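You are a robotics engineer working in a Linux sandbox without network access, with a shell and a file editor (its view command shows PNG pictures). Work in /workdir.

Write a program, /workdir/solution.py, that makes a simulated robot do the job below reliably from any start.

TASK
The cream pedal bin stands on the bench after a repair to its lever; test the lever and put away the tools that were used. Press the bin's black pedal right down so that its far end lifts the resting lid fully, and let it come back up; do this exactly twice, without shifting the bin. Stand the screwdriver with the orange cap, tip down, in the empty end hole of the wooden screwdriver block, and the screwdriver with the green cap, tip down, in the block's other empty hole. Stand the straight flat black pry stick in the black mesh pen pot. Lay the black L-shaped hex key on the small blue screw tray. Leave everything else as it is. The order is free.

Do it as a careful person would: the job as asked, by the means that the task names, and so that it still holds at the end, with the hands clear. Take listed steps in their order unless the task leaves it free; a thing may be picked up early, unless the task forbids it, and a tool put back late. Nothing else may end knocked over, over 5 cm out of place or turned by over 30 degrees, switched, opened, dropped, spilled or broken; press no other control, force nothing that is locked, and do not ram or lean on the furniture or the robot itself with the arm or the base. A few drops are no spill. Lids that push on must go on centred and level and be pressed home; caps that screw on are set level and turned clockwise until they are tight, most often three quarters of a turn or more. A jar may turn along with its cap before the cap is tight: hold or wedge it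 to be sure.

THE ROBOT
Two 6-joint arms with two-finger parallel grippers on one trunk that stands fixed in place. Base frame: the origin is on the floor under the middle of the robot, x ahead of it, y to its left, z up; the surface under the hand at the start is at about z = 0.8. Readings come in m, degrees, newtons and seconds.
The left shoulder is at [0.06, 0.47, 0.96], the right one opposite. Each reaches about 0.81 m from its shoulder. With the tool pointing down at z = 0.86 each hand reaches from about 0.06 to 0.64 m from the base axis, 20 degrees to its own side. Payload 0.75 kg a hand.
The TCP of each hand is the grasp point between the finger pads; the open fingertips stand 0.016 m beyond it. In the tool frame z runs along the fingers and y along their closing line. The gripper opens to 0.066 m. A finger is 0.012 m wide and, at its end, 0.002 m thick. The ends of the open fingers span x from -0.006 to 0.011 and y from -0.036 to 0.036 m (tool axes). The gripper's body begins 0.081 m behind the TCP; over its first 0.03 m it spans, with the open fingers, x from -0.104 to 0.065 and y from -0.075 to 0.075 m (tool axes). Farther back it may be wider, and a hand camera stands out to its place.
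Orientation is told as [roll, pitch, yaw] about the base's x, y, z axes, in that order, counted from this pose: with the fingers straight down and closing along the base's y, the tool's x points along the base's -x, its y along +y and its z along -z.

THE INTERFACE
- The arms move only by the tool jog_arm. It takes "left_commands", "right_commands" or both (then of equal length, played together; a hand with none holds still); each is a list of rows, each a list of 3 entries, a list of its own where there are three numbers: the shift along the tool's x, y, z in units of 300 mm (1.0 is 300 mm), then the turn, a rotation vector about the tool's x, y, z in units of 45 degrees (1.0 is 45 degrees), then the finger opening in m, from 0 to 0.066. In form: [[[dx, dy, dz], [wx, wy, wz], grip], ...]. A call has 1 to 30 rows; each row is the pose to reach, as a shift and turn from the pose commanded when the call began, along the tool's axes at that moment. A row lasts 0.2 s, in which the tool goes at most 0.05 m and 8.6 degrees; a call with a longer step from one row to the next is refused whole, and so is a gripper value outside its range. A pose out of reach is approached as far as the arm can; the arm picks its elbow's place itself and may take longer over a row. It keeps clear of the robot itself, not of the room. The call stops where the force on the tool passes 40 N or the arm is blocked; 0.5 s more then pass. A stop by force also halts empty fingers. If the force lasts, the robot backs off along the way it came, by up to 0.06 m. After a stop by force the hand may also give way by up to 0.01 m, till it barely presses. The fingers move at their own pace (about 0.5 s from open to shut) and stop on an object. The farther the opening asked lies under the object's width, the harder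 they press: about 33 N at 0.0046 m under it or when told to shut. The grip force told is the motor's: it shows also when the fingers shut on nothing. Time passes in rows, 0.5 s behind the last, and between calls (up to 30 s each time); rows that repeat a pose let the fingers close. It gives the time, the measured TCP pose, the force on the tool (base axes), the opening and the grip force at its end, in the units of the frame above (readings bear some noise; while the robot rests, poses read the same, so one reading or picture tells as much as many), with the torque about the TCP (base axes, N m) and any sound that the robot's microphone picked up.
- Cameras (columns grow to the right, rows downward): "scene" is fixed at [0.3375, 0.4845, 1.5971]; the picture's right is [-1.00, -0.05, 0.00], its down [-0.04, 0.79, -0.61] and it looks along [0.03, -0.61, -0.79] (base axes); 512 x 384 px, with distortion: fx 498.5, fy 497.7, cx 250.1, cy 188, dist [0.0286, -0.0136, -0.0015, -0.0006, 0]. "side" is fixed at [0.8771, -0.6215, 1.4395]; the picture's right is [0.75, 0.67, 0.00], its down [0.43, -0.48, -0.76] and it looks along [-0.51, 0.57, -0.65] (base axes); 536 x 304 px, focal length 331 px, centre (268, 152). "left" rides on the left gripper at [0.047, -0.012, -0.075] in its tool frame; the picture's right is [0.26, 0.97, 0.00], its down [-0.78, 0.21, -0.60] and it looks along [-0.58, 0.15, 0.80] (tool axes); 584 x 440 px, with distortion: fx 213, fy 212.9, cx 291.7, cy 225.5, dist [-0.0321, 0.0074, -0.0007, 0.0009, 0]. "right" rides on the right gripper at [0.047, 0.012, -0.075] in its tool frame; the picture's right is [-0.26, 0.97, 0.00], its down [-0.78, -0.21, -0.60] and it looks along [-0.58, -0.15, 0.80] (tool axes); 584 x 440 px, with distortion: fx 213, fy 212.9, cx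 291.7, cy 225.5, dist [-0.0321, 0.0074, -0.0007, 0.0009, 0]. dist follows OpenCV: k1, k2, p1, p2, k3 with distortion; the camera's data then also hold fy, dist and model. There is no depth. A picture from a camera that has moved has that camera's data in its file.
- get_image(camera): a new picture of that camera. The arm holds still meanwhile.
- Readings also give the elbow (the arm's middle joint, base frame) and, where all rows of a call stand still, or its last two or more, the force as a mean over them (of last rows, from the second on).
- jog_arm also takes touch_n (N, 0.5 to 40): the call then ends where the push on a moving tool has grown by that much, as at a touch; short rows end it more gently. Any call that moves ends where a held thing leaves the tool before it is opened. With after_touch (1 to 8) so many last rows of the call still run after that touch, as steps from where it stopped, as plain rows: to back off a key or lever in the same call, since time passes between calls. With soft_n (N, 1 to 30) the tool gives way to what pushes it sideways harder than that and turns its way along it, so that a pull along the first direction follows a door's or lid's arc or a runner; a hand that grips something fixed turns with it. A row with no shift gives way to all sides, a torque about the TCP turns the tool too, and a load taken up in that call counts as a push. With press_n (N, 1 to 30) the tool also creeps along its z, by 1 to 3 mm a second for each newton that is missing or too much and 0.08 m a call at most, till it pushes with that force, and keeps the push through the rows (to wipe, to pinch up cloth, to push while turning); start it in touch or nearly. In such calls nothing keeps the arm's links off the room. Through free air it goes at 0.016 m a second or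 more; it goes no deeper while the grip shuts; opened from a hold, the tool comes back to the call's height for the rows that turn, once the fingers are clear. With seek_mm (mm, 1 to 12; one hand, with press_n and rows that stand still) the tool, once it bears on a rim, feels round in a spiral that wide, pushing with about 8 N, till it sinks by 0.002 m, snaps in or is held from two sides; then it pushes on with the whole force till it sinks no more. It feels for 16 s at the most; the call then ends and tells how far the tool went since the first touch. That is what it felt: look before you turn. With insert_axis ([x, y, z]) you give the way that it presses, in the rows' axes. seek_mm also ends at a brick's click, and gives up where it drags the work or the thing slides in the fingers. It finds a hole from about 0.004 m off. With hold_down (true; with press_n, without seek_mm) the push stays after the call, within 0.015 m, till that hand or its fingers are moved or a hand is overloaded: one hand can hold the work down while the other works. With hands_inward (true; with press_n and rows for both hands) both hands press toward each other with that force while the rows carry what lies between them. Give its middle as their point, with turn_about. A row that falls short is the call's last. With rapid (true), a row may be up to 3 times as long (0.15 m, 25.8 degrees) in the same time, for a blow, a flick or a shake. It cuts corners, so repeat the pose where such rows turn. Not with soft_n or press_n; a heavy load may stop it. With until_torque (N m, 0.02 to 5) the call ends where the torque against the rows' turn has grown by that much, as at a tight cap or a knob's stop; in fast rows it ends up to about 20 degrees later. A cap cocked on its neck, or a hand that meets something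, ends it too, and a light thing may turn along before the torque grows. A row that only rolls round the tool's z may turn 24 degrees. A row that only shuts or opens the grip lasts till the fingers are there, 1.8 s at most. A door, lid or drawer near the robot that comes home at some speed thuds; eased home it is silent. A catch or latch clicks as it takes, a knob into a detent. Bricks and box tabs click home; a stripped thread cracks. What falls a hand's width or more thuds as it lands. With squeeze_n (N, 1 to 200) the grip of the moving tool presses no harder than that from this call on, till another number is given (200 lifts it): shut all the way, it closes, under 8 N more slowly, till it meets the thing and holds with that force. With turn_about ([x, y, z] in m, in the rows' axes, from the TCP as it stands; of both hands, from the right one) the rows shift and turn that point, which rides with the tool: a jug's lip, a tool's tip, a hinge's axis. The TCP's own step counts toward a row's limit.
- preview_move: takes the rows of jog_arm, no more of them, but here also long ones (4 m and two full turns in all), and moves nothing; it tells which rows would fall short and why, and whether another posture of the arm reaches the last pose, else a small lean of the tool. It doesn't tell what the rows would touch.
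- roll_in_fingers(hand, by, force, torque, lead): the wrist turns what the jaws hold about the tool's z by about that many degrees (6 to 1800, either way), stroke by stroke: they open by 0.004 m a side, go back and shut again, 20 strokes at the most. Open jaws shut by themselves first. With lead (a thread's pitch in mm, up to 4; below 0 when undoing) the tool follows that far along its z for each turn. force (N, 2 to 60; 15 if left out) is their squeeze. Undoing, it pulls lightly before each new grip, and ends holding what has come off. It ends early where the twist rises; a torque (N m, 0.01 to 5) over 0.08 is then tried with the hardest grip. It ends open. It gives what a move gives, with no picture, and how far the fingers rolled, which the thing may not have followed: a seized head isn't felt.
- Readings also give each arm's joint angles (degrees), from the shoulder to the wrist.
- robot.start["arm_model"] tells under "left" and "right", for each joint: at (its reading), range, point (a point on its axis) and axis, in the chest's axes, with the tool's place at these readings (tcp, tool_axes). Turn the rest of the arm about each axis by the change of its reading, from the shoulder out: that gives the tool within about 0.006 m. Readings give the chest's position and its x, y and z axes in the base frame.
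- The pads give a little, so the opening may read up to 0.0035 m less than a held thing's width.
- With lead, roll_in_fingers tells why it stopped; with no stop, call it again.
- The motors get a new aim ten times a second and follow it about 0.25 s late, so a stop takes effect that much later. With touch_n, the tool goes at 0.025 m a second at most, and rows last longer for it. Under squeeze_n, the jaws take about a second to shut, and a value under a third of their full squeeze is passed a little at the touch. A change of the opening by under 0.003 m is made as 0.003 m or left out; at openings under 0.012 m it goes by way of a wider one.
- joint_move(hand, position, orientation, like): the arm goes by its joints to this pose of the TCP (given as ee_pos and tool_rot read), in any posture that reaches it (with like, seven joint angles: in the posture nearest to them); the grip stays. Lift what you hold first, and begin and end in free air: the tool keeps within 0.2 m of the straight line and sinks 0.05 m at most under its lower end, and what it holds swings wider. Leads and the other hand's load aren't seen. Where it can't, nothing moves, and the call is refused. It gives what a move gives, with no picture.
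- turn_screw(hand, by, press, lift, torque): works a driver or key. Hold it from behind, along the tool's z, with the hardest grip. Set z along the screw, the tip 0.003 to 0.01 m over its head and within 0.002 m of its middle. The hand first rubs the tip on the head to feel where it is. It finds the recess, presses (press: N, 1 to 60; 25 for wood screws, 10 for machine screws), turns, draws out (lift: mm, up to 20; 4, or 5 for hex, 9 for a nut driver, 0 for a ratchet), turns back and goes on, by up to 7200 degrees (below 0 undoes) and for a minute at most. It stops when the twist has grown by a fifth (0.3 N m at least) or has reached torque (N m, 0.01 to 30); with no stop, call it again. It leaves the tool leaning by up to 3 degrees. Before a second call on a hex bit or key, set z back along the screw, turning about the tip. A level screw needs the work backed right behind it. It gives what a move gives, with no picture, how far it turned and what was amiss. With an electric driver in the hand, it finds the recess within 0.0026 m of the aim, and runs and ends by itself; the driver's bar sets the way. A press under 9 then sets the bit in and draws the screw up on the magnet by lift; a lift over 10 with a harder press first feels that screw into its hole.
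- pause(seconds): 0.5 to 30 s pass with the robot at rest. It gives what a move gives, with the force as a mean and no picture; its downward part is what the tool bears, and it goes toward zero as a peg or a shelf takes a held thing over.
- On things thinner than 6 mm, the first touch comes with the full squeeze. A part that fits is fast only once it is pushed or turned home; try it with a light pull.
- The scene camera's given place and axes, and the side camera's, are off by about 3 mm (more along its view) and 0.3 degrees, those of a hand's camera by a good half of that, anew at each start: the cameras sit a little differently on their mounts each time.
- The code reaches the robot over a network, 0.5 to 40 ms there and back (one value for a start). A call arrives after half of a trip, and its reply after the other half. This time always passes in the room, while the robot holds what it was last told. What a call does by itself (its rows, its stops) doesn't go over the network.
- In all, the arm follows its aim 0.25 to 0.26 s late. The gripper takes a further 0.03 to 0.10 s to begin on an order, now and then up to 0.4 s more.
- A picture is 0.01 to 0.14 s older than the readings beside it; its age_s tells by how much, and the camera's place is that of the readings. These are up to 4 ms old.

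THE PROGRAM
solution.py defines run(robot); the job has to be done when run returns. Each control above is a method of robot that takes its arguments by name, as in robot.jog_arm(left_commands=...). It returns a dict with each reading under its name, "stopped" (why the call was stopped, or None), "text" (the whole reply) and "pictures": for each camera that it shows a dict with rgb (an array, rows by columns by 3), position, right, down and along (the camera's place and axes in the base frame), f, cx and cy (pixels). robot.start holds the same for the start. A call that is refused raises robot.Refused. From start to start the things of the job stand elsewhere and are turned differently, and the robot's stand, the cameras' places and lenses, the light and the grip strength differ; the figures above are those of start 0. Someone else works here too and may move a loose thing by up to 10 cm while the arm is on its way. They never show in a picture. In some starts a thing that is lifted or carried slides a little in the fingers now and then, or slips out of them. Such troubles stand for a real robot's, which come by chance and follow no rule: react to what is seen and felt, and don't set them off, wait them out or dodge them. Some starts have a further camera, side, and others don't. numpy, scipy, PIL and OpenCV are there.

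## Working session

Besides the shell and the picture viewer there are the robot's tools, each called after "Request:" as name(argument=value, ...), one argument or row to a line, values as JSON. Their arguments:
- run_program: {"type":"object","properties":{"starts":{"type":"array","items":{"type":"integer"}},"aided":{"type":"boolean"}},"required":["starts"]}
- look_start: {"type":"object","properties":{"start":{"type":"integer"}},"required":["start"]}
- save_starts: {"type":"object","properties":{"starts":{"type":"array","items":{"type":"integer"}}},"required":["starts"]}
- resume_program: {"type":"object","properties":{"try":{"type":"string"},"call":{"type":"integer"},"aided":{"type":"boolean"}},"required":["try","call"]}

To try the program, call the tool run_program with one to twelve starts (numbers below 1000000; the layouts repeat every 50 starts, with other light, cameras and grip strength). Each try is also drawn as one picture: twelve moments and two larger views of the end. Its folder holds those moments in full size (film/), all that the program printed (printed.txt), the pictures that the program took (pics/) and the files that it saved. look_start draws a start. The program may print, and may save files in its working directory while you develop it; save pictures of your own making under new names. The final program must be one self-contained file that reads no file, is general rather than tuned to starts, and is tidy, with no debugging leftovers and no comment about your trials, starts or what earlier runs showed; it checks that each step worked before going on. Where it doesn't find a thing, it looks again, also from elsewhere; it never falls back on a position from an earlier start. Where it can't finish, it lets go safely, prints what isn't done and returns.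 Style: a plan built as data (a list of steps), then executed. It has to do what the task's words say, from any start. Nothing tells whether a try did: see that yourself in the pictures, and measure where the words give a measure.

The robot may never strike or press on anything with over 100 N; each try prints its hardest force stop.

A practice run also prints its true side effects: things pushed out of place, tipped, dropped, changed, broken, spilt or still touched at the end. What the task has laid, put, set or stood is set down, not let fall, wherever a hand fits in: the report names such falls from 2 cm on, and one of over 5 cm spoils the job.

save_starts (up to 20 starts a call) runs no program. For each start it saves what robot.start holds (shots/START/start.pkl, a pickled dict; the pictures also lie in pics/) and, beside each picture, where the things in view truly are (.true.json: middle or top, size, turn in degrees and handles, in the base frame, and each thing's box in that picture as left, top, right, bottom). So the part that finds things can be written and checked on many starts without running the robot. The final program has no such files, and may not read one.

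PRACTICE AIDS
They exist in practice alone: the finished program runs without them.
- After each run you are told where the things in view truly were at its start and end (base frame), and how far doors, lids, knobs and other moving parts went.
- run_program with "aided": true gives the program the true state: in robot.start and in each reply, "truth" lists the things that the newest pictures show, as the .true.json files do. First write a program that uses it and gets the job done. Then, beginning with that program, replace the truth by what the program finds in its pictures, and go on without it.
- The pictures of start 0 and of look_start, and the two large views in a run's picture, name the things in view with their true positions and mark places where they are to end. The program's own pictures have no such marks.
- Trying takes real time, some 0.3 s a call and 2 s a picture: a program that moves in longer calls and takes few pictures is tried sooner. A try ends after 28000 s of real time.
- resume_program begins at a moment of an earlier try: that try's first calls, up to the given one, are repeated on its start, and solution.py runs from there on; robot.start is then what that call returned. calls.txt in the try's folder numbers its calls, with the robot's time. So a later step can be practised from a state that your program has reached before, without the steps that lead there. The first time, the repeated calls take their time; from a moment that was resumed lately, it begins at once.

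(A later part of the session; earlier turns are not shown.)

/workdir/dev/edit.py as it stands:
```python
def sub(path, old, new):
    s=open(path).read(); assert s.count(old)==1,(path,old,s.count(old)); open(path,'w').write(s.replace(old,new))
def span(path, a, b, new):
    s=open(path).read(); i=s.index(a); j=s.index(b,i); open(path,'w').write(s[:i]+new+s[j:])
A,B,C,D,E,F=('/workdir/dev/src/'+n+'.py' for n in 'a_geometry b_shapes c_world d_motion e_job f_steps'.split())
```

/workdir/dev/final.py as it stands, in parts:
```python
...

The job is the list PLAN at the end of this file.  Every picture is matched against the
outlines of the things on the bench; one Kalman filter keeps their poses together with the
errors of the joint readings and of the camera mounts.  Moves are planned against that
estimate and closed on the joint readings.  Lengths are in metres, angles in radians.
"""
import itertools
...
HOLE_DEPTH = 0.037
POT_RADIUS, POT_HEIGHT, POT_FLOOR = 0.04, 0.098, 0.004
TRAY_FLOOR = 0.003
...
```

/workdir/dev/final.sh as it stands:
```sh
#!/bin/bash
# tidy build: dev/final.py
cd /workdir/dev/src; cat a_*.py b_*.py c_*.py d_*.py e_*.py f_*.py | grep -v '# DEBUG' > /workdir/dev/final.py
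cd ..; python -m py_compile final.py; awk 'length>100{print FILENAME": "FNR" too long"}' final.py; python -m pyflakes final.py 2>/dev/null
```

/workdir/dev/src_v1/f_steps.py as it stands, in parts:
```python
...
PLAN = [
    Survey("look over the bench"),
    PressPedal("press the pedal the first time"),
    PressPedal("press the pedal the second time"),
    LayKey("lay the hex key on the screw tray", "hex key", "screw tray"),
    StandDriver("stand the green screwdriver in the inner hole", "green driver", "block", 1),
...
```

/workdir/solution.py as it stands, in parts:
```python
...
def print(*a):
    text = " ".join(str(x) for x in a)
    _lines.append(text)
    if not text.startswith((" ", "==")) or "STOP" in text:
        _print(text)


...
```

```bash
cd /workdir/dev/src; cat d_motion.py e_job.py
```

```text
# ---------------------------------------------------------------- planning and moving

PLATFORM = Part(None, 0.42, 1.22, [0.5, 0.85], 0.01, shift(-0.035, 0, 0))
TURRETS = np.array([[*SHOULDER[side] - down * Z, 0.08] for side in SIDES for down in (0, 0.07)])
FINGERS = slice(0, 2 * len(FINGER_BALLS))
PALM = slice(FINGERS.stop, FINGERS.stop + len(HAND_BALLS))
LINKS = slice(PALM.stop, None)
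STIFFNESS = np.array([6, 6, 9, 3, 3, 3])                      # of the joints, in N m a degree
STEP_FORCE = 6                                                # most that a step adds to a push, N
SLACK = np.array([0.3, 2.2, 0.8, 0.6, 0.9, 0.4]) * DEG        # what friction takes of a turn back
LEAST_LAG = np.array([-0.3, -0.5, -0.6, -0.9, -0.7, -0.8]) * DEG     # reading less command
MOST_LAG = np.array([0.3, 2.2, 0.9, 0.9, 0.7, 0.8]) * DEG


def other_side(side):
    return SIDES[1 - SIDES.index(side)]


def between(start, end, share):
    """The pose a share of the way along the straight line between two poses."""
    pose = turn(share * rotation_vector(end @ inverse(start))) @ start
    pose[:3, 3] = start[:3, 3] + share * (end - start)[:3, 3]
    return pose


class Planner:
    """Finds postures and ways for one arm that keep it clear of everything else."""

    def __init__(self, world, side):
        self.world, self.hand = world, world.hands[side]

    def gaps(self, postures, opening, load, touched=None):
        """For several postures, the middles of the balls that cover the arm and its load, and the
        distance that each ball has to spare toward the bench and toward each other obstacle.

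        A load is a thing and its pose in the tool frame.  Fingers and load stay well above the
        bench unless a thing is named that they work on there, with the other arm parked.
        """
        balls = np.array([self.hand.balls(q, opening) for q in postures])
        margins = np.zeros(balls.shape[1])
        margins[FINGERS], margins[PALM], margins[LINKS] = 0.001, 0.008, 0.015
        selves = [ball_distance(palm[:, :3], np.vstack([links - [0, 0, 0, 0.022], TURRETS]))
                  - palm[:, 3]
                  for palm, links in zip(balls[:, :PALM.stop - 3], balls[:, LINKS.start + 1:])]
        free = np.zeros(balls.shape[:2], bool)
        free[:, FINGERS] = balls[:, FINGERS, 2] < BENCH + 0.06
        if load:
            held = np.vstack([part.balls() for part in load[0].shape.parts])
            carried = np.tile(held, (len(postures), 1, 1))
            carried[..., :3] = [carry(self.hand.pose(q) @ load[1], held[:, :3]) for q in postures]
            balls, margins = np.concatenate([balls, carried], 1), np.pad(margins, (0, len(held)))
            free = np.pad(free, ((0, 0), (0, len(held))), constant_values=True)
        points = balls[..., :3]
        gaps = [points[..., 2] - BENCH + (free if touched else -0.035),
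                PLATFORM.distance(carry(inverse(PLATFORM.at), points)) - 0.01]
        if not touched:
            other = self.world.hands[other_side(self.hand.side)]
            gaps.append(ball_distance(points, other.balls()) - 0.02)
        for thing in self.world.known():
            if not (load and thing is load[0]):
                gaps.append(thing.distance(points) + (free if thing is touched else 0))
        own = np.ones(points.shape[:2])
        own[:, :PALM.stop - 3] = selves
        return points, np.dstack([*(gaps - balls[..., 3] - margins), 3 * own])

    def room(self, postures, opening, load=None, touched=None):
        """The least distance to spare in each of several postures."""
        return self.gaps(postures, opening, load, touched)[1].min((1, 2))

    def costs(self, tools, rise, opening, touched, load=None):
        """How awkward it is to come straight down to each pose; infinite where it can't be."""
        costs = np.full(len(tools), np.inf)
        for k, tool in enumerate(tools):
            if joint_room(self.hand.posture(tool)) > 0:
                postures = [self.hand.posture(shift(up * Z) @ tool) for up in (0, rise / 3, rise)]
                if min(map(joint_room, postures)) > 0:
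                    room = self.room(postures, opening, load, touched).min()
                    if room > 0:
                        costs[k] = max(map(self.strain, postures)) + 2 * np.exp(-room / 0.006)
        return costs

    def strain(self, posture):
        """A cost for postures near the joints' limits or near full stretch."""
        return (np.square(np.maximum(0, 1 - joint_room(posture) / (20 * DEG)))
                + np.square(np.maximum(0, 1 - (posture[2] - JOINT_LOW[2]) / (35 * DEG))))

    def route(self, goal, opening, load):
        """Postures that lead from the present one to a goal through free air."""
        def tightness(a, b):
            """A cost for passing near anything but the bench; it may be narrow near its ends."""
            postures = line(a, b, int(np.abs(a - b).max() / (2 * DEG)) + 2)
            points, gaps = self.gaps(postures, opening, load)
            moved = np.linalg.norm(points[:, None] - end_points, axis=-1, keepdims=True)
            needed, wanted = (np.minimum(enough, (end_gaps + growth * moved).min(1) - 0.002)
                              for growth, enough in ((0.05, 0.02), (0.2, 0.035)))
            return np.inf if (gaps < needed).any() else 60 * (wanted - gaps)[..., 1:].max(initial=0)

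        ends, random = [self.hand.read, goal], self.world.random
        end_points, end_gaps = self.gaps(ends, opening, load)
        nodes = [self.hand.posture(shift(up * Z - back * heading(q[0])) @ self.hand.pose(q))
                 for q in ends for back in (0, 0.08) for up in (0.05, 0.14)]
        for share in random.uniform(0, 1, 60):
            nodes.append(ends[0] + share * (goal - ends[0])
                         + random.normal([0, -15, 0, 0, 0, 0], [20, 15, 15, 15, 15, 15]) * DEG)
        roomy = self.room(nodes, opening, load) > min(0.03, end_gaps.min() + 0.005)
        nodes = np.array(ends + [q for q in np.array(nodes)[roomy] if joint_room(q) > 0])
        costs = np.linalg.norm((nodes[:, None] - nodes) * [3, 3, 2, 1, 1, 0.5], axis=2) + 0.2
        checked = np.zeros(costs.shape, bool)
        while True:
            previous = dijkstra(costs, indices=1, return_predecessors=True)[1]
            if previous[0] < 0:
                raise Trouble("there is no free way for the arm")
            way = [0]
            while way[-1] != 1:
                way.append(previous[way[-1]])
            unchecked = [(a, b) for a, b in zip(way, way[1:]) if not checked[a, b]]
            if not unchecked:
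                return nodes[way[1:]]
            for a, b in unchecked:
                costs[a, b] = costs[b, a] = costs[a, b] + tightness(nodes[a], nodes[b])
                checked[a, b] = checked[b, a] = True

    def aiming(self, eye, target, roll=0.0):
        """The tool's pose at which its camera, at eye, has a target beside the fingers."""
        mount = self.world.cameras[self.hand.side].local_pose()[:3, 3]
        return aimed(eye, target - eye, -X) @ turn(Z * roll) @ turn(Y * 9 * DEG) @ shift(-mount)

    def facing(self, target, across=None):
        """Poses of the tool at which its camera faces a target, each with a cost.

        With across, the line of sight should be level and square to that direction.
        """
        for distance, elevation, azimuth, roll in itertools.product(
                (0.2, 0.28, 0.36), (80, 60, 42, 25), range(5, 360, 20), range(0, 360, 45)):
            sight = -heading(azimuth * DEG, elevation * DEG)
            slant = 0 if across is None else 1.5 * (sight @ across) ** 2 + 0.7 * sight[2] ** 2
            yield self.aiming(target - distance * sight, target, roll * DEG), 2 * distance + slant

    def viewpoints(self, options, thing, points, load):
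        """Among poses with costs, the postures that best show points on or near a thing."""
        view, rated = self.world.first_views[self.hand.side], []
        mount, opening = view.camera.local_pose(), self.hand.opening if load else OPEN
        view.mask_fingers(opening)
        for tool, cost in options:
            posture = self.hand.posture(tool)
            if joint_room(posture) > 0:
                framed = view.shows(view.project(points, tool @ mount)[0])
                cost += 0.3 * self.strain(posture) + 0.05 * np.abs(posture - self.hand.read).sum()
                eye = carry(tool, mount[:3, 3])
                rated.append((cost - 3 * framed.mean(), cost, posture, framed, eye))
        good = []
        for _, cost, posture, framed, eye in sorted(rated, key=lambda entry: entry[0])[:400]:
            if len(good) < 30 and self.room([posture], opening, load)[0] > 0.02:
                seen = framed & ~self.world.hidden(points, eye, thing, None, self.hand)
                good.append((cost - 3 * seen.mean(), posture, eye))
        chosen = []
        for _, posture, eye in sorted(good, key=lambda entry: entry[0]):
            if all(np.linalg.norm(eye - other) > 0.09 for _, other in chosen):
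                chosen.append((posture, eye))
        return [posture for posture, _ in chosen]


class Arm:
    """Moves one arm.  Its joints are soft and trail their command by their friction."""

    def __init__(self, robot, world, side):
        self.robot, self.world, self.side = robot, world, side
        self.hand, self.planner = world.hands[side], Planner(world, side)
        self.sent, self.grip = self.hand.read - MOST_LAG * [0, 0.25, 0, 0, 0, 0], OPEN

    def load(self):
        for thing in self.world.known():
            if thing.parent is self.hand:
                return thing, thing.local_pose()
        return None

    def jog(self, steps, **options):
        """Send poses in the frame of the last command; gives why the arm stopped, if it did."""
        rows = [[(step[:3, 3] / 0.3).tolist(), (rotation_vector(step) / (45 * DEG)).tolist(),
                 float(self.grip)] for step in steps]
        reply = self.robot.jog_arm(**{self.side + "_commands": rows}, **options)
        self.world.note(reply)
        self.force = np.array(reply[self.side + "_ft_force"])  # DEBUG
        if reply["stopped"]:
            self.sent = self.hand.read
        return reply["stopped"]

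    def play(self, postures, speed=1.0, rest=0):
        """Command a run of postures; speed 1 is about 0.2 m a second."""
        poses = []
        for a, b in zip([self.sent, *postures], postures):
            fine = [chain(self.side, q)[0] for q in line(a, b, 9)]
            rate = max(max(np.linalg.norm((q - p)[:3, 3]) / 0.04,
                           np.linalg.norm(rotation_vector(inverse(p) @ q)) / (7.5 * DEG))
                       for p, q in zip(fine, fine[1:]))
            count = int(max(8 * rate, np.abs(a - b).max() / (9 * DEG)) / speed) + 1
            poses += list(line(a, b, count + 1)[1:])
        poses += [poses[-1]] * rest
        for first in range(0, len(poses), 20):
            origin, batch = inverse(chain(self.side, self.sent)[0]), poses[first:first + 20]
            stopped = self.jog([origin @ chain(self.side, q)[0] for q in batch])
            if stopped:
                raise Trouble(f"the {self.side} arm {stopped}")
            self.sent = batch[-1]

    def set_grip(self, opening):
        """A finger that rubs on the bench may stop the first call, which also eases the push."""
        self.grip = opening
        if self.jog([np.eye(4)] * 5):
            self.play([self.sent], rest=4)

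    def lag_toward(self, posture):
        """How far the joints will trail their command on the way to a posture."""
        reach = np.linalg.norm((carry(self.hand.pose(), -0.1 * Z) - SHOULDER[self.side])[:2])
        onward = np.array([-0.13, -0.3, -0.2, -0.08, -0.1, -0.15]) * DEG
        back = np.array([0.13, max(0.5, 3.6 * reach - 0.35), 0.15, 0.08, 0.15, 0.15]) * DEG
        lag, change = self.hand.read - self.sent, posture - self.hand.read
        return np.select([change > 0.04 * DEG, change < -0.04 * DEG],
                         [np.minimum(lag, onward), np.maximum(lag, back)], lag)

    def travel(self, posture, opening=OPEN):
        """Go to a posture by a planned way; empty fingers open toward the end of it."""
        grip = self.grip if self.load() else opening
        if np.abs(posture - self.hand.read).max() < 0.03 and grip == self.grip:
            return
        way = list(self.planner.route(posture, max(grip, self.hand.opening), self.load()))
        self.grip = grip
        last = ([self.hand.read] + way)[-2]
        rising = posture[1] < last[1]
        way[-1] = posture - np.array([0, 1.0 if rising else -0.4, 0, 0, 0, 0]) * DEG
        brake = way[-1] + (last - way[-1]) * min(0.5, 3 * DEG / np.abs(last - way[-1]).max())
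        self.play(way[:-1] + [brake, (brake + 2 * way[-1]) / 3, way[-1]], rest=2)
        self.sent = self.hand.read - np.clip(self.hand.read - self.sent, LEAST_LAG, MOST_LAG)
        if np.abs(posture - self.hand.read).max() > 5 * DEG:
            raise Trouble(f"the {self.side} arm fell short")

    def require_reach(self, postures):
        if min(map(joint_room, postures)) < -6 * DEG:
            raise Trouble(f"the {self.side} arm can't reach there")

    def glide(self, tool, speed=0.3):
        """Go straight to a true pose of the tool."""
        start = self.hand.pose()
        count = int(np.linalg.norm((tool - start)[:3, 3]) / 0.02) + 1
        postures = [self.hand.posture(between(start, tool, (k + 1) / count)) for k in range(count)]
        self.require_reach(postures)
        lag = self.lag_toward(postures[-1])
        if np.linalg.norm((tool - start)[:3, 3]) > 0.005:
            postures.insert(0, self.hand.read)
        self.play([q - lag for q in postures], speed)

    def settle(self, tool, point, within):
        """Bring a point that rides with the tool to its place in a pose, from above.

        Each joint arrives turning the way it will turn on when the tool sinks farther, so that
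        its friction doesn't swerve the tool then.
        """
        up = self.hand.posture(shift(0.01 * Z) @ tool) - self.hand.posture(tool)
        back = np.where(up > 0.02 * DEG, 1, -1) * (np.maximum(np.abs(up), 0.3 * DEG) + SLACK)
        back[1] = -abs(back[1])
        for _ in range(6):
            lead = carry(self.hand.pose(self.sent), point) - carry(self.hand.pose(), point)
            goal = self.hand.posture(shift(lead) @ tool)
            self.require_reach([goal])
            self.play([goal + back], 0.3)
            self.play([goal], 0.15)
            miss = carry(tool, point) - carry(self.hand.pose(), point)
            print("      settle", np.round(miss * 1000, 1), np.round((self.hand.read - self.sent) / DEG, 2))  # DEBUG
            if np.linalg.norm(miss[:2]) < within and abs(miss[2]) < 0.004:
                return

    def give(self, point):
        """How far a point that rides with the tool yields to one newton from below."""
        _, pivots, axes = chain(self.side, self.hand.read)
        levers = np.cross(axes, carry(self.hand.pose(), point) - pivots)
        return levers.T @ (levers[:, 2] / STIFFNESS) * DEG

    def descent(self, point, step):
        """From a settled pose, sink step by step, and straight although a push bends the arm.

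        Yields how far a point of the tool has sunk, and how far it trails its command.
        """
        start, sent = carry(self.hand.pose(), point), self.hand.pose(self.sent)
        give, trail = self.give(point), 0.0
        sideways = give / give[2] - Z
        for depth in itertools.count(step, step):
            self.play([self.hand.posture(shift(-depth * Z - max(trail, 0) * sideways) @ sent)])
            sunk = (start - carry(self.hand.pose(), point))[2]
            trail = depth - sunk
            print("      low", np.round((carry(self.hand.pose(), point) - start) * 1000, 1), "trail %.1f" % (1000 * trail), self.force)  # DEBUG
            yield sunk, trail

    def lower(self, tool, point, beyond, stride=0.003):
        """Sink until something bears the hand, or to a little beyond a pose; then stop pushing.

        Gives the height of a point of the tool over its place in that pose.
        """
        height, depths = (carry(self.hand.pose(), point) - carry(tool, point))[2], []
        step = min(stride, STEP_FORCE * self.give(point)[2])
        for sunk, trail in self.descent(point, step):
            depths.append(sunk)
            if len(depths) > 2 and sunk - depths[-3] < 2 * step / 3 or trail > 5 * step:
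                eased = shift((trail - step / 3) * Z) @ self.hand.pose(self.sent)
                self.play([self.hand.posture(eased)])
                return height - sunk
            if sunk > height + beyond:
                return height - sunk

    def seek(self):
        """Push down and feel round, until a held thing that bears on a rim sinks in."""
        down = -chain(self.side, self.sent)[0][2, :3]
        self.jog([np.eye(4)] * 3, press_n=4, seek_mm=5, insert_axis=down.tolist())
        self.sent = self.hand.read

    def rise(self):
        """Lift the hand straight out of wherever it is."""
        height = min(BENCH + 0.2 - self.hand.pose()[2, 3], 0.06)
        tool = shift(height * Z) @ self.hand.pose()
        if height > 0.005 and joint_room(self.hand.posture(tool)) > -5 * DEG:
            self.glide(tool)

    def park(self):
        """Get out of the other arm's way, unless the hand holds something."""
        place = SHOULDER[self.side] + [0.2, 0, 0.14]
        if not self.load():
            self.travel(self.hand.posture(aimed(place, -Z, -X)))


# ---------------------------------------------------------------- looking and handling

# For a look over the bench: the hand, the y of its camera, and the x and y that it aims at.
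OUTLOOKS = [("right", -0.13, 0.33, -0.13), ("right", -0.16, 0.53, -0.08),
            ("right", -0.36, 0.40, -0.36), ("left", 0.10, 0.33, 0.08),
            ("left", 0.14, 0.50, 0.14), ("left", 0.28, 0.38, 0.28),
            ("left", 0.42, 0.42, 0.44), ("left", -0.02, 0.42, -0.02),
            ("right", -0.02, 0.27, 0.0), ("right", -0.26, 0.30, -0.26),
            ("right", -0.30, 0.56, -0.28), ("right", -0.50, 0.42, -0.52)]
FIRST_OUTLOOKS = 6
TALL = ("bin", "block", "pen pot")
PICK_RISE = 0.07         # how far over a thing the hand stops for a look
PICK_PLAY = 0.012        # how much wider than the thing the fingers come down
RELEASE_PLAY = 0.008
EMPTY = 0.0015           # the opening under which the fingers hold nothing
GRIPPED = np.array([2 * DEG, 4 * DEG, 1.5 * DEG, 0.003, 0.0006, 0.002])      # in the tool frame
RELEASED = spread(3, 3, 0.003, 0.002)
SLID = np.array([0.3 * DEG, 4 * DEG, 0.3 * DEG, 0.003, 0.0001, 0.002])


def has_moved(thing, expected):
    """Whether a thing has been lost from sight or is well off the pose that was planned with."""
    pose = thing.pose()
    return (not thing.likeness or np.linalg.norm((pose - expected)[:3, 3]) > 0.015
            or np.linalg.norm(rotation_vector(pose @ inverse(expected))) > 12 * DEG)


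class Job:
    """Both arms and the cameras, and what the steps of the plan have in common."""

    def __init__(self, robot):
        self.robot, self.world = robot, World()
        self.world.note(robot.start)
        self.things = self.world.things
        self.arms = {side: Arm(robot, self.world, side) for side in SIDES}
        self.latest = None                   # the newest view of a hand's camera
        self.lay = self.taken_at = None      # the poses of thing and tool at the last pick
        robot.attach(self)  # DEBUG
        for side in SIDES:
            self.world.see(self.world.view(side, robot.start["pictures"][side]))

    def view(self, camera):
        return self.world.view(camera, self.robot.get_image(camera=camera)["pictures"][camera])

    def look(self, arm):
        """Take a picture with a hand's camera; gives the things that it shows."""
        self.latest = self.view(arm.side)
        return self.world.see(self.latest)

    def other(self, arm):
        return self.arms[other_side(arm.side)]

    def look_out(self, side, eye_y, *target):
        """Look over a part of the bench, if that hand is free and can get there."""
        arm = self.arms[side]
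        tool = arm.planner.aiming(np.array([0.25, eye_y, 1.13]), np.array([*target, BENCH]))
        posture = arm.hand.posture(tool)
        if not arm.load() and joint_room(posture) > 0:
            self.other(arm).park()
            if arm.planner.room([posture], OPEN)[0] > 0:
                arm.travel(posture)
                self.look(arm)

    def find(self, *needed):
        """Look round for the things that are needed or tall, where their place isn't known."""
        for thing in [*needed, *map(self.things.get, TALL)]:
            outlooks = OUTLOOKS[::-1] if thing.base is None else sorted(
                OUTLOOKS, key=lambda outlook: np.linalg.norm(outlook[2:] - thing.pose()[:2, 3]))
            for outlook in outlooks:
                if not thing.likeness:
                    self.look_out(*outlook)
            if not thing.likeness and thing in needed:
                raise Trouble(f"the {thing.name} was not found")

    def inspect(self, arm, thing, points, options=None):
        """Look at points by a thing from one viewpoint after another; yields what is seen."""
        options = options or arm.planner.facing(points.mean(0))
        for posture in arm.planner.viewpoints(options, thing, points, arm.load())[:3]:
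            arm.travel(posture)
            yield self.look(arm)

    def is_at_hand(self, arm, thing, expected):
        """Whether a close look shows a thing about where it was expected."""
        if thing not in self.look(arm):
            thing.disbelieve()
        return not has_moved(thing, expected)

    def take(self, arm, thing, grasp, widths):
        """Pick a thing up with the tool at a pose in its frame; gives whether it was there."""
        expected, opening = thing.pose(), widths[1] + PICK_PLAY
        arm.travel(arm.hand.posture(shift(PICK_RISE * Z) @ expected @ grasp))
        thing.loosen(NUDGED)
        if not self.is_at_hand(arm, thing, expected):
            return False
        arm.glide(shift(0.03 * Z) @ thing.pose() @ grasp)
        if not self.is_at_hand(arm, thing, expected):
            return False
        tool = thing.pose() @ grasp
        if arm.planner.room([arm.hand.posture(tool)], opening, touched=thing)[0] < -0.003:
            return False
        arm.set_grip(opening)
        arm.settle(shift(0.018 * Z) @ tool, FINGERTIP, 0.0012)
        height = arm.lower(tool, FINGERTIP, 0.005)
        if height > 0.007:
            raise Trouble(f"the fingers did not get down beside the {thing.name}")
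        self.lay, self.taken_at = thing.pose(), arm.hand.pose()
        thing.put(inverse(grasp), GRIPPED, arm.hand)
        arm.set_grip(0.0)
        print("   grip", arm.hand.opening, "height %.1f" % (1000 * height))  # DEBUG
        if not widths[0] < arm.hand.opening < widths[1]:
            self.let_go(arm, thing)
            raise Trouble(f"the fingers did not close on the {thing.name}")
        lowest = carry(self.lay, thing.shape.corners())[:, 2].min()
        arm.glide(shift(max(BENCH + 0.03 - lowest, 0.03) * Z) @ arm.hand.pose())
        self.check_hold(arm, thing)
        return True

    def check_hold(self, arm, thing):
        """See how a thing lies in the fingers by now; gives all the things that are seen."""
        if arm.hand.opening < EMPTY:
            raise Trouble(f"the {thing.name} has left the fingers")
        thing.loosen(SLID)
        return self.look(arm)

    def let_go(self, arm, thing, home=None):
        """Open the fingers a little and draw them away; but for a home, the thing is lost."""
        pose = thing.pose()
        thing.left_at = complex(*pose[:2, 3])
        if home:
            thing.put(inverse(home.pose()) @ pose, RELEASED, home)
            home.loosen(NUDGED / 4)
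        else:
            thing.put(shift((pose - self.lay)[:2, 3], 0) @ self.lay, NUDGED)
            thing.likeness = 0.0
        arm.set_grip(min(arm.hand.opening + RELEASE_PLAY, OPEN))
        arm.glide(arm.hand.pose() @ shift(-0.035 * Z))

    def free_hands(self):
        """Lay back what a hand still holds, and lift the hands clear."""
        for arm in self.arms.values():
            if arm.load():
                arm.set_grip(0.0)
                if arm.hand.opening > EMPTY:
                    arm.rise()
                    self.other(arm).park()
                    arm.travel(arm.hand.posture(shift(PICK_RISE * Z) @ self.taken_at))
                    arm.settle(shift(0.04 * Z) @ self.taken_at, FINGERTIP, 0.004)
                    arm.lower(self.taken_at, FINGERTIP, 0.005)
                self.let_go(arm, arm.load()[0])
                arm.rise()
                self.look(arm)
            else:
                arm.rise()
```

```bash
cd /workdir/dev/src; cat f_steps.py
```

```text
# ---------------------------------------------------------------- the kinds of steps

@dataclass
class Step:
    words: str
    done = False
    failures = 0

    def varied(self, job, costs):
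        """Costs with some chance added, so that a choice that failed isn't simply repeated."""
        return costs + job.world.random.uniform(0, 0.3 * self.failures, len(costs))


class Survey(Step):
    def do(self, job):
        for outlook in OUTLOOKS[:FIRST_OUTLOOKS]:
            job.look_out(*outlook)
        self.done = True


class Park(Step):
    def do(self, job):
        for arm in job.arms.values():
            arm.park()
        self.done = True


class PressPedal(Step):
    """Press the pedal right down with shut fingers, and let it come up again."""

    def best_press(self, job, pedal_bin):
        """The arm, and the tool's pose in the bin's frame at which it just touches the pedal."""
        presses, dislikes = [], []
        for aside, azimuth, tilt, roll in itertools.product(
                (0, -0.028, 0.028), range(-80, 81, 20), range(10, 51, 10), range(0, 360, 90)):
            along = heading(azimuth * DEG, (tilt - 90) * DEG)
            presses.append(aimed([-0.006, aside, PEDAL_TOP], along, -Z) @ turn(Z * roll * DEG)
                           @ shift(-FINGERTIP))
            dislikes.append(15 * abs(aside) + abs(azimuth) / 150 + tilt / 60 + roll % 180 / 200)
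        tools = [pedal_bin.pose() @ shift(-PEDAL_TRAVEL * Z) @ press for press in presses]
        costs = np.array([self.varied(job, dislikes)
                          + arm.planner.costs(tools, PEDAL_TRAVEL + PICK_RISE, 0, pedal_bin)
                          for arm in job.arms.values()])
        if np.isinf(costs.min()):
            raise Trouble("no hand can get at the pedal")
        side, best = np.unravel_index(np.argmin(costs), costs.shape)
        print("   press cost %.2f" % costs.min(), SIDES[side], np.round(presses[best][:3, 2], 2), np.round(presses[best][:3, 0], 2), np.round(carry(presses[best], FINGERTIP), 3))  # DEBUG
        return job.arms[SIDES[side]], presses[best]

    def push(self, arm, tool):
        """Push until the pedal has gone its whole way and yields no farther."""
        depths = [(carry(tool, FINGERTIP) - carry(arm.hand.pose(), FINGERTIP))[2]] * 3
        for sunk, trail in arm.descent(FINGERTIP, 0.003):
            depths.append(depths[0] + sunk)
            self.done |= depths[-1] > PEDAL_TRAVEL - 0.01 and trail > 0.006
            if (self.done and depths[-1] - depths[-4] < 0.002 or trail > 0.07
                    or depths[-1] > PEDAL_TRAVEL + 0.01):
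                return

    def do(self, job):
        pedal_bin = job.things["bin"]
        job.find(pedal_bin)
        arm, press = self.best_press(job, pedal_bin)
        job.other(arm).park()
        expected = pedal_bin.pose()
        arm.travel(arm.hand.posture(shift(PICK_RISE * Z) @ expected @ press))
        if not job.is_at_hand(arm, pedal_bin, expected):
            raise Trouble("the pedal is not where it was seen")
        arm.set_grip(0.0)
        tool = pedal_bin.pose() @ press
        arm.settle(shift(0.018 * Z) @ tool, FINGERTIP, 0.002)
        job.look(arm)
        if has_moved(pedal_bin, expected):
            raise Trouble("the bin has been moved")
        fixed = [name for name in job.robot.start["pictures"] if name not in SIDES]  # DEBUG
        [job.view(name) for name in fixed]  # DEBUG
        self.push(arm, tool)
        [job.view(name) for name in fixed]  # DEBUG
        arm.glide(shift(0.01 * Z) @ tool, 0.04)
        if not self.done:
            raise Trouble("the pedal was not felt to go right down")
        arm.glide(shift(PICK_RISE * Z) @ tool)
        sights = job.inspect(arm, pedal_bin, carry(pedal_bin.pose(), circle(0.04, PEDAL_TOP)))
        if not any(pedal_bin in shown for shown in itertools.chain([job.look(arm)], sights)):
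            raise Trouble("the pedal was not seen to come back up")


@dataclass
class PutAway(Step):
    """Take a slim tool from the bench and set it down in or on its home.

    Each kind of tool tells:
    holds      where along its x it may be gripped, which way the fingers lean there, and a cost
    leans      those leans in degrees, each with a cost
    rolls      the leans to the side that are allowed
    blind      a cost for having the hand's camera on the side that the fingers lean to
    widths     the least and the greatest opening of the fingers on it
    mouth      how far it sinks into its home
    aim        how well it has to be lined up over that
    leeway     how far over its goal it may come to rest
    lead()     its point that is lined up
    spots()    its poses in the home's frame, each with a cost
    """
    thing: str
    home: str
    clearance = 0.025        # over the home's mouth while it is lined up
    stride = 0.003           # of the steps by which it sinks
    beyond = 0.012           # how far past its goal it is lowered if nothing is felt to bear it
    snag = 0.0               # if it sticks lower than this over its goal, the hand feels round

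    def grasps(self, thing):
        """Poses of the tool, in the thing's frame, that reach down to its underside; and costs."""
        pose, thickness = thing.pose(), thing.shape.rests[0][2, 3] - BENCH
        half = (self.widths[1] + PICK_PLAY) / 2
        corners = np.vstack([FINGER[0][:2] + half * Y, FINGER[0][:2] - half * Y])
        for (place, sense, first), (lean, second), roll, flip in itertools.product(
                self.holds, self.leans, self.rolls, (-1, 1)):
            axis, middle = unit(pose[:3, 0] * [1, 1, 0]) * sense, carry(pose, place * X)
            tool = (shift(middle) @ turn(axis * roll * DEG)
                    @ aimed(np.zeros(3), axis * np.tan(lean * DEG) - Z, axis * flip)
                    @ shift(-FINGERTIP[0] * X))
            sink = max(middle[2] - thickness, BENCH) - carry(tool, corners)[:, 2].min()
            yield (inverse(pose) @ tool @ shift(sink / tool[2, 2] * Z),
                   first + second + abs(roll) / 20 + self.blind * (flip > 0))

    def best_spot(self, job, arm, thing, held, home):
        """The cost and the pose, in the home's frame, of the handiest way to set it down."""
        spots, dislikes = zip(*self.spots(held))
        tools = [home.pose() @ spot @ inverse(held) for spot in spots]
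        costs = self.varied(job, dislikes) + arm.planner.costs(
            tools, self.mouth + 0.03, self.widths[1] + RELEASE_PLAY, home, (thing, held))
        return costs.min(), spots[np.argmin(costs)]

    def best_grasp(self, job, thing, home):
        grasps, dislikes = zip(*self.grasps(thing))
        options, best = [], (np.inf,)
        for arm in job.arms.values():
            tools = [thing.pose() @ grasp for grasp in grasps]
            costs = self.varied(job, dislikes) + np.maximum(*(
                arm.planner.costs(tools, PICK_RISE, self.widths[1] + play, thing)
                for play in (0, PICK_PLAY)))
            options += [(cost, arm, grasp) for cost, grasp in zip(costs, grasps)]
        for cost, arm, grasp in sorted(options, key=lambda option: option[0]):
            if cost < best[0]:
                cost += self.best_spot(job, arm, thing, inverse(grasp), home)[0]
                best = min(best, (cost, arm, grasp), key=lambda option: option[0])
        if np.isinf(best[0]):
            thing.disbelieve()
            raise Trouble(f"no hand can get at the {thing.name}")
        print("   grasp cost %.2f" % best[0], best[1].side, np.round(best[2][:3, 2], 2), np.round(best[2][:3, 0], 2), np.round(best[2][:3, 3], 3))  # DEBUG
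        return best[1:]

    def pick_up(self, job, thing, home):
        for _ in range(4):
            job.find(home, thing)
            arm, grasp = self.best_grasp(job, thing, home)
            job.other(arm).park()
            self.prepare(job, arm, home)
            if job.take(arm, thing, grasp, self.widths):
                return arm
            arm.rise()
        raise Trouble(f"the {thing.name} is not where it was seen")

    def prepare(self, job, arm, home):
        """Find out what else has to be known about the home."""

    def miss(self, thing, home, spot):
        """The way from the thing's leading point to that point's goal."""
        return carry(home.pose() @ spot - thing.pose(), self.lead(thing.local_pose()))

    def ask_other_hand(self, job, arm, thing, home, shown):
        """Unless it is sure where the thing is over its home, look at both from the side."""
        lead, other = self.lead(thing.local_pose()), job.other(arm)
        points = carry(thing.pose(), [lead, np.zeros(3)])
        points = np.vstack([points, points[0] - (self.clearance + 0.012) * Z])
        options = other.planner.facing(points.mean(0), arm.hand.pose()[:3, 2])
        sights = job.inspect(other, thing, points, options)
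        for seen in itertools.chain([set()], sights):
            shown |= seen
            print("   doubt %.1f" % (1000 * job.world.doubt(thing, lead, home)), thing in shown, home in shown)  # DEBUG
            if {thing, home} <= shown and job.world.doubt(thing, lead, home) < self.aim:
                break
        other.park()

    def look_ahead(self, job, arm, thing, home, tool):
        """Look at the home from well above and beside a pose; gives the things that are seen."""
        options = [(shift(far * heading(azimuth * DEG) + up * Z) @ tool, 3 * far - 8 * up)
                   for far in (0.08, 0.14, 0.2) for azimuth in range(0, 360, 30)
                   for up in (0.03, 0.09)]
        thing.loosen(SLID)
        for shown in job.inspect(arm, home, carry(home.pose(), home.shape.corners()[::3]), options):
            if home in shown or not home.likeness:
                return shown
        return set()

    def line_up(self, job, arm, thing, home, spot):
        """Carry the thing to just over a spot; gives whether it and its home are seen there."""
        def goal(height):
            return shift(height * Z) @ home.pose() @ spot @ inverse(thing.local_pose())

        expected, over = home.pose(), self.mouth + self.clearance
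        shown = self.look_ahead(job, arm, thing, home, goal(over))
        if has_moved(home, expected):
            return False
        arm.travel(arm.hand.posture(goal(over + 0.012)))
        shown |= job.check_hold(arm, thing)
        self.ask_other_hand(job, arm, thing, home, shown)
        if home not in shown:
            home.likeness = 0.0
        for _ in range(4):
            if has_moved(home, expected) or thing not in shown:
                return False
            lead = carry(thing.local_pose(), self.lead(thing.local_pose()))
            arm.settle(goal(over), lead, 0.6 * self.aim)
            job.check_hold(arm, thing)
            print("   miss", np.round(1000 * self.miss(thing, home, spot), 1))  # DEBUG
            if np.linalg.norm(self.miss(thing, home, spot)[:2]) < self.aim:
                break
        return True

    def bring(self, job, arm, thing, home):
        """Carry the thing to its home and lower it there; gives whether it has got in."""
        job.find(home)
        job.other(arm).park()
        cost, spot = self.best_spot(job, arm, thing, thing.local_pose(), home)
        print("   spot cost %.2f" % cost)  # DEBUG
        if np.isinf(cost):
            raise Trouble(f"the hand can't bring the {thing.name} to the {home.name}")
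        if not self.line_up(job, arm, thing, home, spot):
            return False
        held, expected = thing.local_pose(), home.pose()
        lead = carry(held, self.lead(held))
        arm.lower(expected @ spot @ inverse(held), lead, self.beyond, self.stride)
        height = -self.miss(thing, home, spot)[2]  # DEBUG
        stuck_at = self.snag
        while self.leeway < (left := -self.miss(thing, home, spot)[2]) < stuck_at:
            arm.seek()
            home.loosen(NUDGED)
            stuck_at = left - 0.002
        job.check_hold(arm, thing)
        print("   rest", np.round(1000 * self.miss(thing, home, spot), 1), "first %.1f" % (1000 * height))  # DEBUG
        return -self.miss(thing, home, spot)[2] < self.leeway and not has_moved(home, expected)

    def confirm(self, job, arm, thing, home):
        """See that the thing has stayed in its home; two views must agree that it lies outside."""
        placed, outside = thing.local_pose(), None
        sights = job.inspect(arm, thing, carry(thing.pose(), line(-0.04 * X, 0.04 * X, 3)))
        for shown in itertools.chain([job.look(arm)], sights):
            print("   after", thing in shown, np.round(thing.local_pose()[:3, 3], 4), np.round(thing.local_pose()[:3, 0], 2))  # DEBUG
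            if thing in shown and outside is None:
                return
            if thing in shown and not has_moved(thing, outside):
                self.done = False
                raise Trouble(f"the {thing.name} did not stay in its place")
            thing.put(placed, RELEASED, home)
            thing.likeness = SURE
            outside = thing.pose() if job.world.search(job.latest, thing) else None
        thing.put(placed, RELEASED, home)

    def do(self, job):
        thing, home = job.things[self.thing], job.things[self.home]
        arm = self.pick_up(job, thing, home)
        for _ in range(4):
            if self.bring(job, arm, thing, home):
                break
            arm.rise()
        else:
            raise Trouble(f"the {thing.name} could not be set down in its place")
        self.done = True
        job.let_go(arm, thing, home)
        arm.set_grip(OPEN)
        self.confirm(job, arm, thing, home)


@dataclass
class StandDriver(PutAway):
    hole: int
    holds = ((0.03, 1, 0.0), (0.02, 1, 0.1), (0.042, 1, 0.1))
    leans = ((30, 0.0), (18, 0.2), (5, 0.5))
    rolls = (0, -14, 14)
    blind = 0.8
    widths = (0.0105, 0.0145)
    mouth, clearance = HOLE_DEPTH, 0.012
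    aim, leeway, snag = 0.0012, 0.005, HOLE_DEPTH + 0.005

    def lead(self, held):
        return DRIVER_TIP

    def spots(self, held):
        for spin in range(0, 360, 10):
            yield stood_in(self.hole) @ turn(X * spin * DEG), 0.0


class StandStick(PutAway):
    holds = tuple((sense * back, -sense, cost) for sense in (1, -1)
                  for back, cost in ((0.047, 0.0), (0.041, 0.3)))
    leans = ((0, 0.0), (12, 0.1), (24, 0.5))
    rolls = (0,)
    blind = 0.5
    widths = (0.003, 0.0075)
    mouth, stride, beyond = POT_HEIGHT, 0.005, 0.004
    aim, leeway = 0.004, 0.025

    def lead(self, held):
        """The end that is farther from the fingers."""
        return -np.sign(inverse(held)[0, 3]) * STICK_END

    def spots(self, held):
        foot = self.lead(held)
        fingers = inverse(held)[:3, 2]
        upright = inverse(aimed(foot, -foot, fingers))
        for azimuth, lean in itertools.product(range(0, 360, 15), (24, 14)):
            offset = 0.022 - POT_HEIGHT * np.tan(lean * DEG)
            yield (turn(Z * azimuth * DEG) @ shift(offset, 0, POT_FLOOR) @ turn(Y * lean * DEG)
                   @ upright, (24 - lean) / 50)


class LayKey(PutAway):
    holds = ((0.012, 1, 0.0), (0.0, 1, 0.1), (0.024, 1, 0.1), (-0.015, 1, 0.4), (-0.03, 1, 0.8))
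    leans = ((0, 0.0), (-14, 0.4), (14, 0.4))
    rolls = (0,)
    blind = 0.0
    widths = (0.002, 0.0065)
    mouth = 0.006
    aim, leeway = 0.002, 0.018
    half = 0                 # the side of the tray that is empty, once that is known

    def lead(self, held):
        return np.zeros(3)

    def prepare(self, job, arm, home):
        """Tell the tray's empty half from the one that holds the screws."""
        if self.half:
            return
        grid = np.mgrid[-0.062:0.0621:0.002, 0.006:0.0431:0.002, TRAY_FLOOR:1].reshape(3, -1).T
        corners = [(x, y, 0) for x in (-0.07, 0, 0.07) for y in (-0.05, 0, 0.05)]
        if not any(home in shown for shown in job.inspect(arm, home, carry(home.pose(), corners))):
            home.likeness = 0.0
            raise Trouble("the screw tray could not be seen")
        view, clutter = job.latest, {}
        for half in (1, -1):
            points = carry(home.pose(), grid * [1, half, 1])
            pixels = view.project(points)[0]
            hidden = job.world.hidden(points, view.camera.pose()[:3, 3], home, None, arm.hand)
            blue = view.lookup(view.tints["blue"], pixels[view.shows(pixels) & ~hidden])
            clutter[half] = np.sum(blue < 0.6 * np.median(blue))
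        print("   clutter", clutter)  # DEBUG
        self.half = min(clutter, key=clutter.get)

    def look_ahead(self, job, arm, thing, home, tool):
        """The tray is too low to be in the way, wherever it stands by now."""
        return set()

    def spots(self, held):
        """Both ends lie on the tray; the corner is raised for a key that was taken hanging."""
        ends_on_x = (shift(-0.015 * Y) @ turn(-Z * np.arctan2(0.033, 0.092))
                     @ shift(-0.0014, -0.0012, 0))
        for way, side, raised in itertools.product((0, np.pi), (1, -1), (0, 45, 65)):
            yield (shift(0, self.half * 0.025, TRAY_FLOOR + 0.0025) @ turn(Z * way)
                   @ shift(side * 0.015 * Y) @ turn(X * (side * (90 - raised) - 90) * DEG)
                   @ ends_on_x, raised / 15)

    def confirm(self, job, arm, thing, home):
        """A raised corner has sunk onto the tray by now."""
        placed = thing.local_pose()
        if abs(placed[2, 2]) < 0.9:
            flat = [spot for spot, raised in self.spots(placed) if not raised]
            thing.put(min(flat, key=lambda spot: np.abs(spot - placed).sum()), RELEASED, home)
        super().confirm(job, arm, thing, home)


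# ---------------------------------------------------------------- the job

TRIES = 6


def make_plan():
    return [
        Survey("look over the bench"),
        PressPedal("press the pedal the first time"),
        PressPedal("press the pedal the second time"),
        LayKey("lay the hex key on the screw tray", "hex key", "screw tray"),
        StandDriver("stand the green screwdriver in the inner hole", "green driver", "block", 1),
        StandDriver("stand the orange screwdriver in the end hole", "orange driver", "block", 0),
        StandStick("stand the pry stick in the pen pot", "pry stick", "pen pot"),
        Park("take the hands clear"),
    ]


def run(robot):
    """Work through the plan; a step that fails is tried again before the last one."""
    job, plan = Job(robot), make_plan()
    queue = list(plan)
    while queue:
        step = queue.pop(0)
        try:
            print("==", step.words)  # DEBUG
            job.free_hands()
            step.do(job)
        except (Trouble, robot.Refused) as trouble:
            print(f"Trouble while trying to {step.words}: {trouble}.")
            step.failures += 1
            if not step.done and step.failures < TRIES:
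                queue.insert(-1, step)
    for step in plan:
        if not step.done:
            print(f"Not done: {step.words}.")
```

```bash
cd /workdir/dev; python - <<'E'
from edit import *
sub(A, '''The job is the list PLAN at the end of this file.  Every picture is matched against the
outlines of the things on the bench; one Kalman filter keeps their poses together with the
errors of the joint readings and of the camera mounts.  Moves are planned against that
estimate and closed on the joint readings.  Lengths are in metres, angles in radians.
''', '''The job is the list of steps from make_plan, at the end of this file.  Every picture is matched
against the outlines of the things on the bench; one Kalman filter keeps their poses together
with the errors of the joint readings and of the camera mounts.  Moves are planned against that
estimate and closed on the joint readings.  Lengths are in metres, angles in radians.
''')
E
cp -r src src_v6; bash final.sh; cp final.py /workdir/solution.py; cd /workdir; wc -l solution.py; grep -n -i -E "debug|print\(|open\(|pickle|truth|attach|trial|start [0-9]" solution.py; python - <<'E'
import ast,re,collections
src=open('/workdir/solution.py').read()
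tree=ast.parse(src)
names=collections.Counter(re.findall(r'[A-Za-z_][A-Za-z_0-9]*',src))
for n in ast.walk(tree):
    if isinstance(n,(ast.FunctionDef,ast.ClassDef)) and names[n.name]<2: print('unused def',n.name)
    if isinstance(n,ast.Name) and isinstance(n.ctx,ast.Store) and names[n.id]<2: print('unused name',n.id,n.lineno)
    if isinstance(n,ast.Attribute) and isinstance(n.ctx,ast.Store) and names[n.attr]<2: print('unused attr',n.attr,n.lineno)
E
grep -n -B3 -A3 "^# -----" solution.py | head -90
```

```text
1690 solution.py
1684:            print(f"Trouble while trying to {step.words}: {trouble}.")
1690:            print(f"Not done: {step.words}.")
unused name POT_RADIUS 233
24-    """A step did not work as planned."""
25-
26-
27:# ---------------------------------------------------------------- poses (4 x 4 matrices)
28-
29-def unit(v):
30-    return v / np.maximum(np.linalg.norm(v, axis=-1, keepdims=True), 1e-12)
--
76-    return np.array([radius * heading(2 * np.pi * k / count) + height * Z for k in range(count)])
77-
78-
79:# ---------------------------------------------------------------- the robot's build
80-
81-SHOULDER = {"left": np.array([0.06, 0.47, 0.96]), "right": np.array([0.06, -0.47, 0.96])}
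82-UPPER_ARM, UPPER_ARM_KINK = np.hypot(0.3, 0.05955), np.arctan2(0.05955, 0.3)
--
145-    return np.vstack([hand, np.column_stack([links, np.full(len(links), 0.048)])])
146-
147-
148:# ---------------------------------------------------------------- what the things look like
149-
150-# Measures of red, green and blue that are about 1 on a thing and about 0 on the white bench.
151-TINTS = {
--
325-    return shift(HOLES[hole] - HOLE_DEPTH * Z) @ ALONG_X @ shift(-DRIVER_TIP)
326-
327-
328:# ---------------------------------------------------------------- the estimate of the world
329-
330-EDGE_BIAS = 0.3      # pixels by which blur moves an edge into the darker thing
331-SURE = 0.85          # the likeness from which a thing is no longer searched for elsewhere
--
816-                    self.droop(view, thing)
817-        return shown
818-
819:# ---------------------------------------------------------------- planning and moving
820-
821-PLATFORM = Part(None, 0.42, 1.22, [0.5, 0.85], 0.01, shift(-0.035, 0, 0))
822-TURRETS = np.array([[*SHOULDER[side] - down * Z, 0.08] for side in SIDES for down in (0, 0.07)])
--
1141-            self.travel(self.hand.posture(aimed(place, -Z, -X)))
1142-
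1143-
1144:# ---------------------------------------------------------------- looking and handling
1145-
1146-# For a look over the bench: the hand, the y of its camera, and the x and y that it aims at.
1147-OUTLOOKS = [("right", -0.13, 0.33, -0.13), ("right", -0.16, 0.53, -0.08),
--
1294-                arm.rise()
1295-
1296-
1297:# ---------------------------------------------------------------- the kinds of steps
1298-
1299-@dataclass
1300-class Step:
--
1653-        super().confirm(job, arm, thing, home)
1654-
1655-
1656:# ---------------------------------------------------------------- the job
1657-
1658-TRIES = 6
1659-
```

```bash
cd /workdir/dev; python - <<'E'
from edit import *
sub(B, "POT_RADIUS, POT_HEIGHT, POT_FLOOR = 0.04, 0.098, 0.004", "POT_HEIGHT, POT_FLOOR = 0.098, 0.004")
E
tail -c 200 src/c_world.py | cat -A | tail -3; head -3 src/d_motion.py | cat -A; python - <<'E'
p='/workdir/dev/src/c_world.py'
s=open(p).read().rstrip('\n')+'\n\n'
open(p,'w').write(s)
E
bash final.sh; cp final.py /workdir/solution.py; sed -n 812,823p /workdir/solution.py; grep -n POT_RADIUS -r src /workdir/solution.py; md5sum /workdir/solution.py
```

```text
                    self.droop(view, thing)$
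                self.debug_log(view, thing, None, thing in shown)  # DEBUG$
        return shown$
$
# ---------------------------------------------------------------- planning and moving$
$
            elif not thing.parent and thing.likeness < SURE:
                if self.search(view, thing):
                    shown.add(thing)
                if thing in shown and thing.shape.limb and thing.likeness < SURE:
                    self.droop(view, thing)
        return shown


# ---------------------------------------------------------------- planning and moving

PLATFORM = Part(None, 0.42, 1.22, [0.5, 0.85], 0.01, shift(-0.035, 0, 0))
TURRETS = np.array([[*SHOULDER[side] - down * Z, 0.08] for side in SIDES for down in (0, 0.07)])
e436940c40398d7d6586ebc422f2c23a  /workdir/solution.py
```

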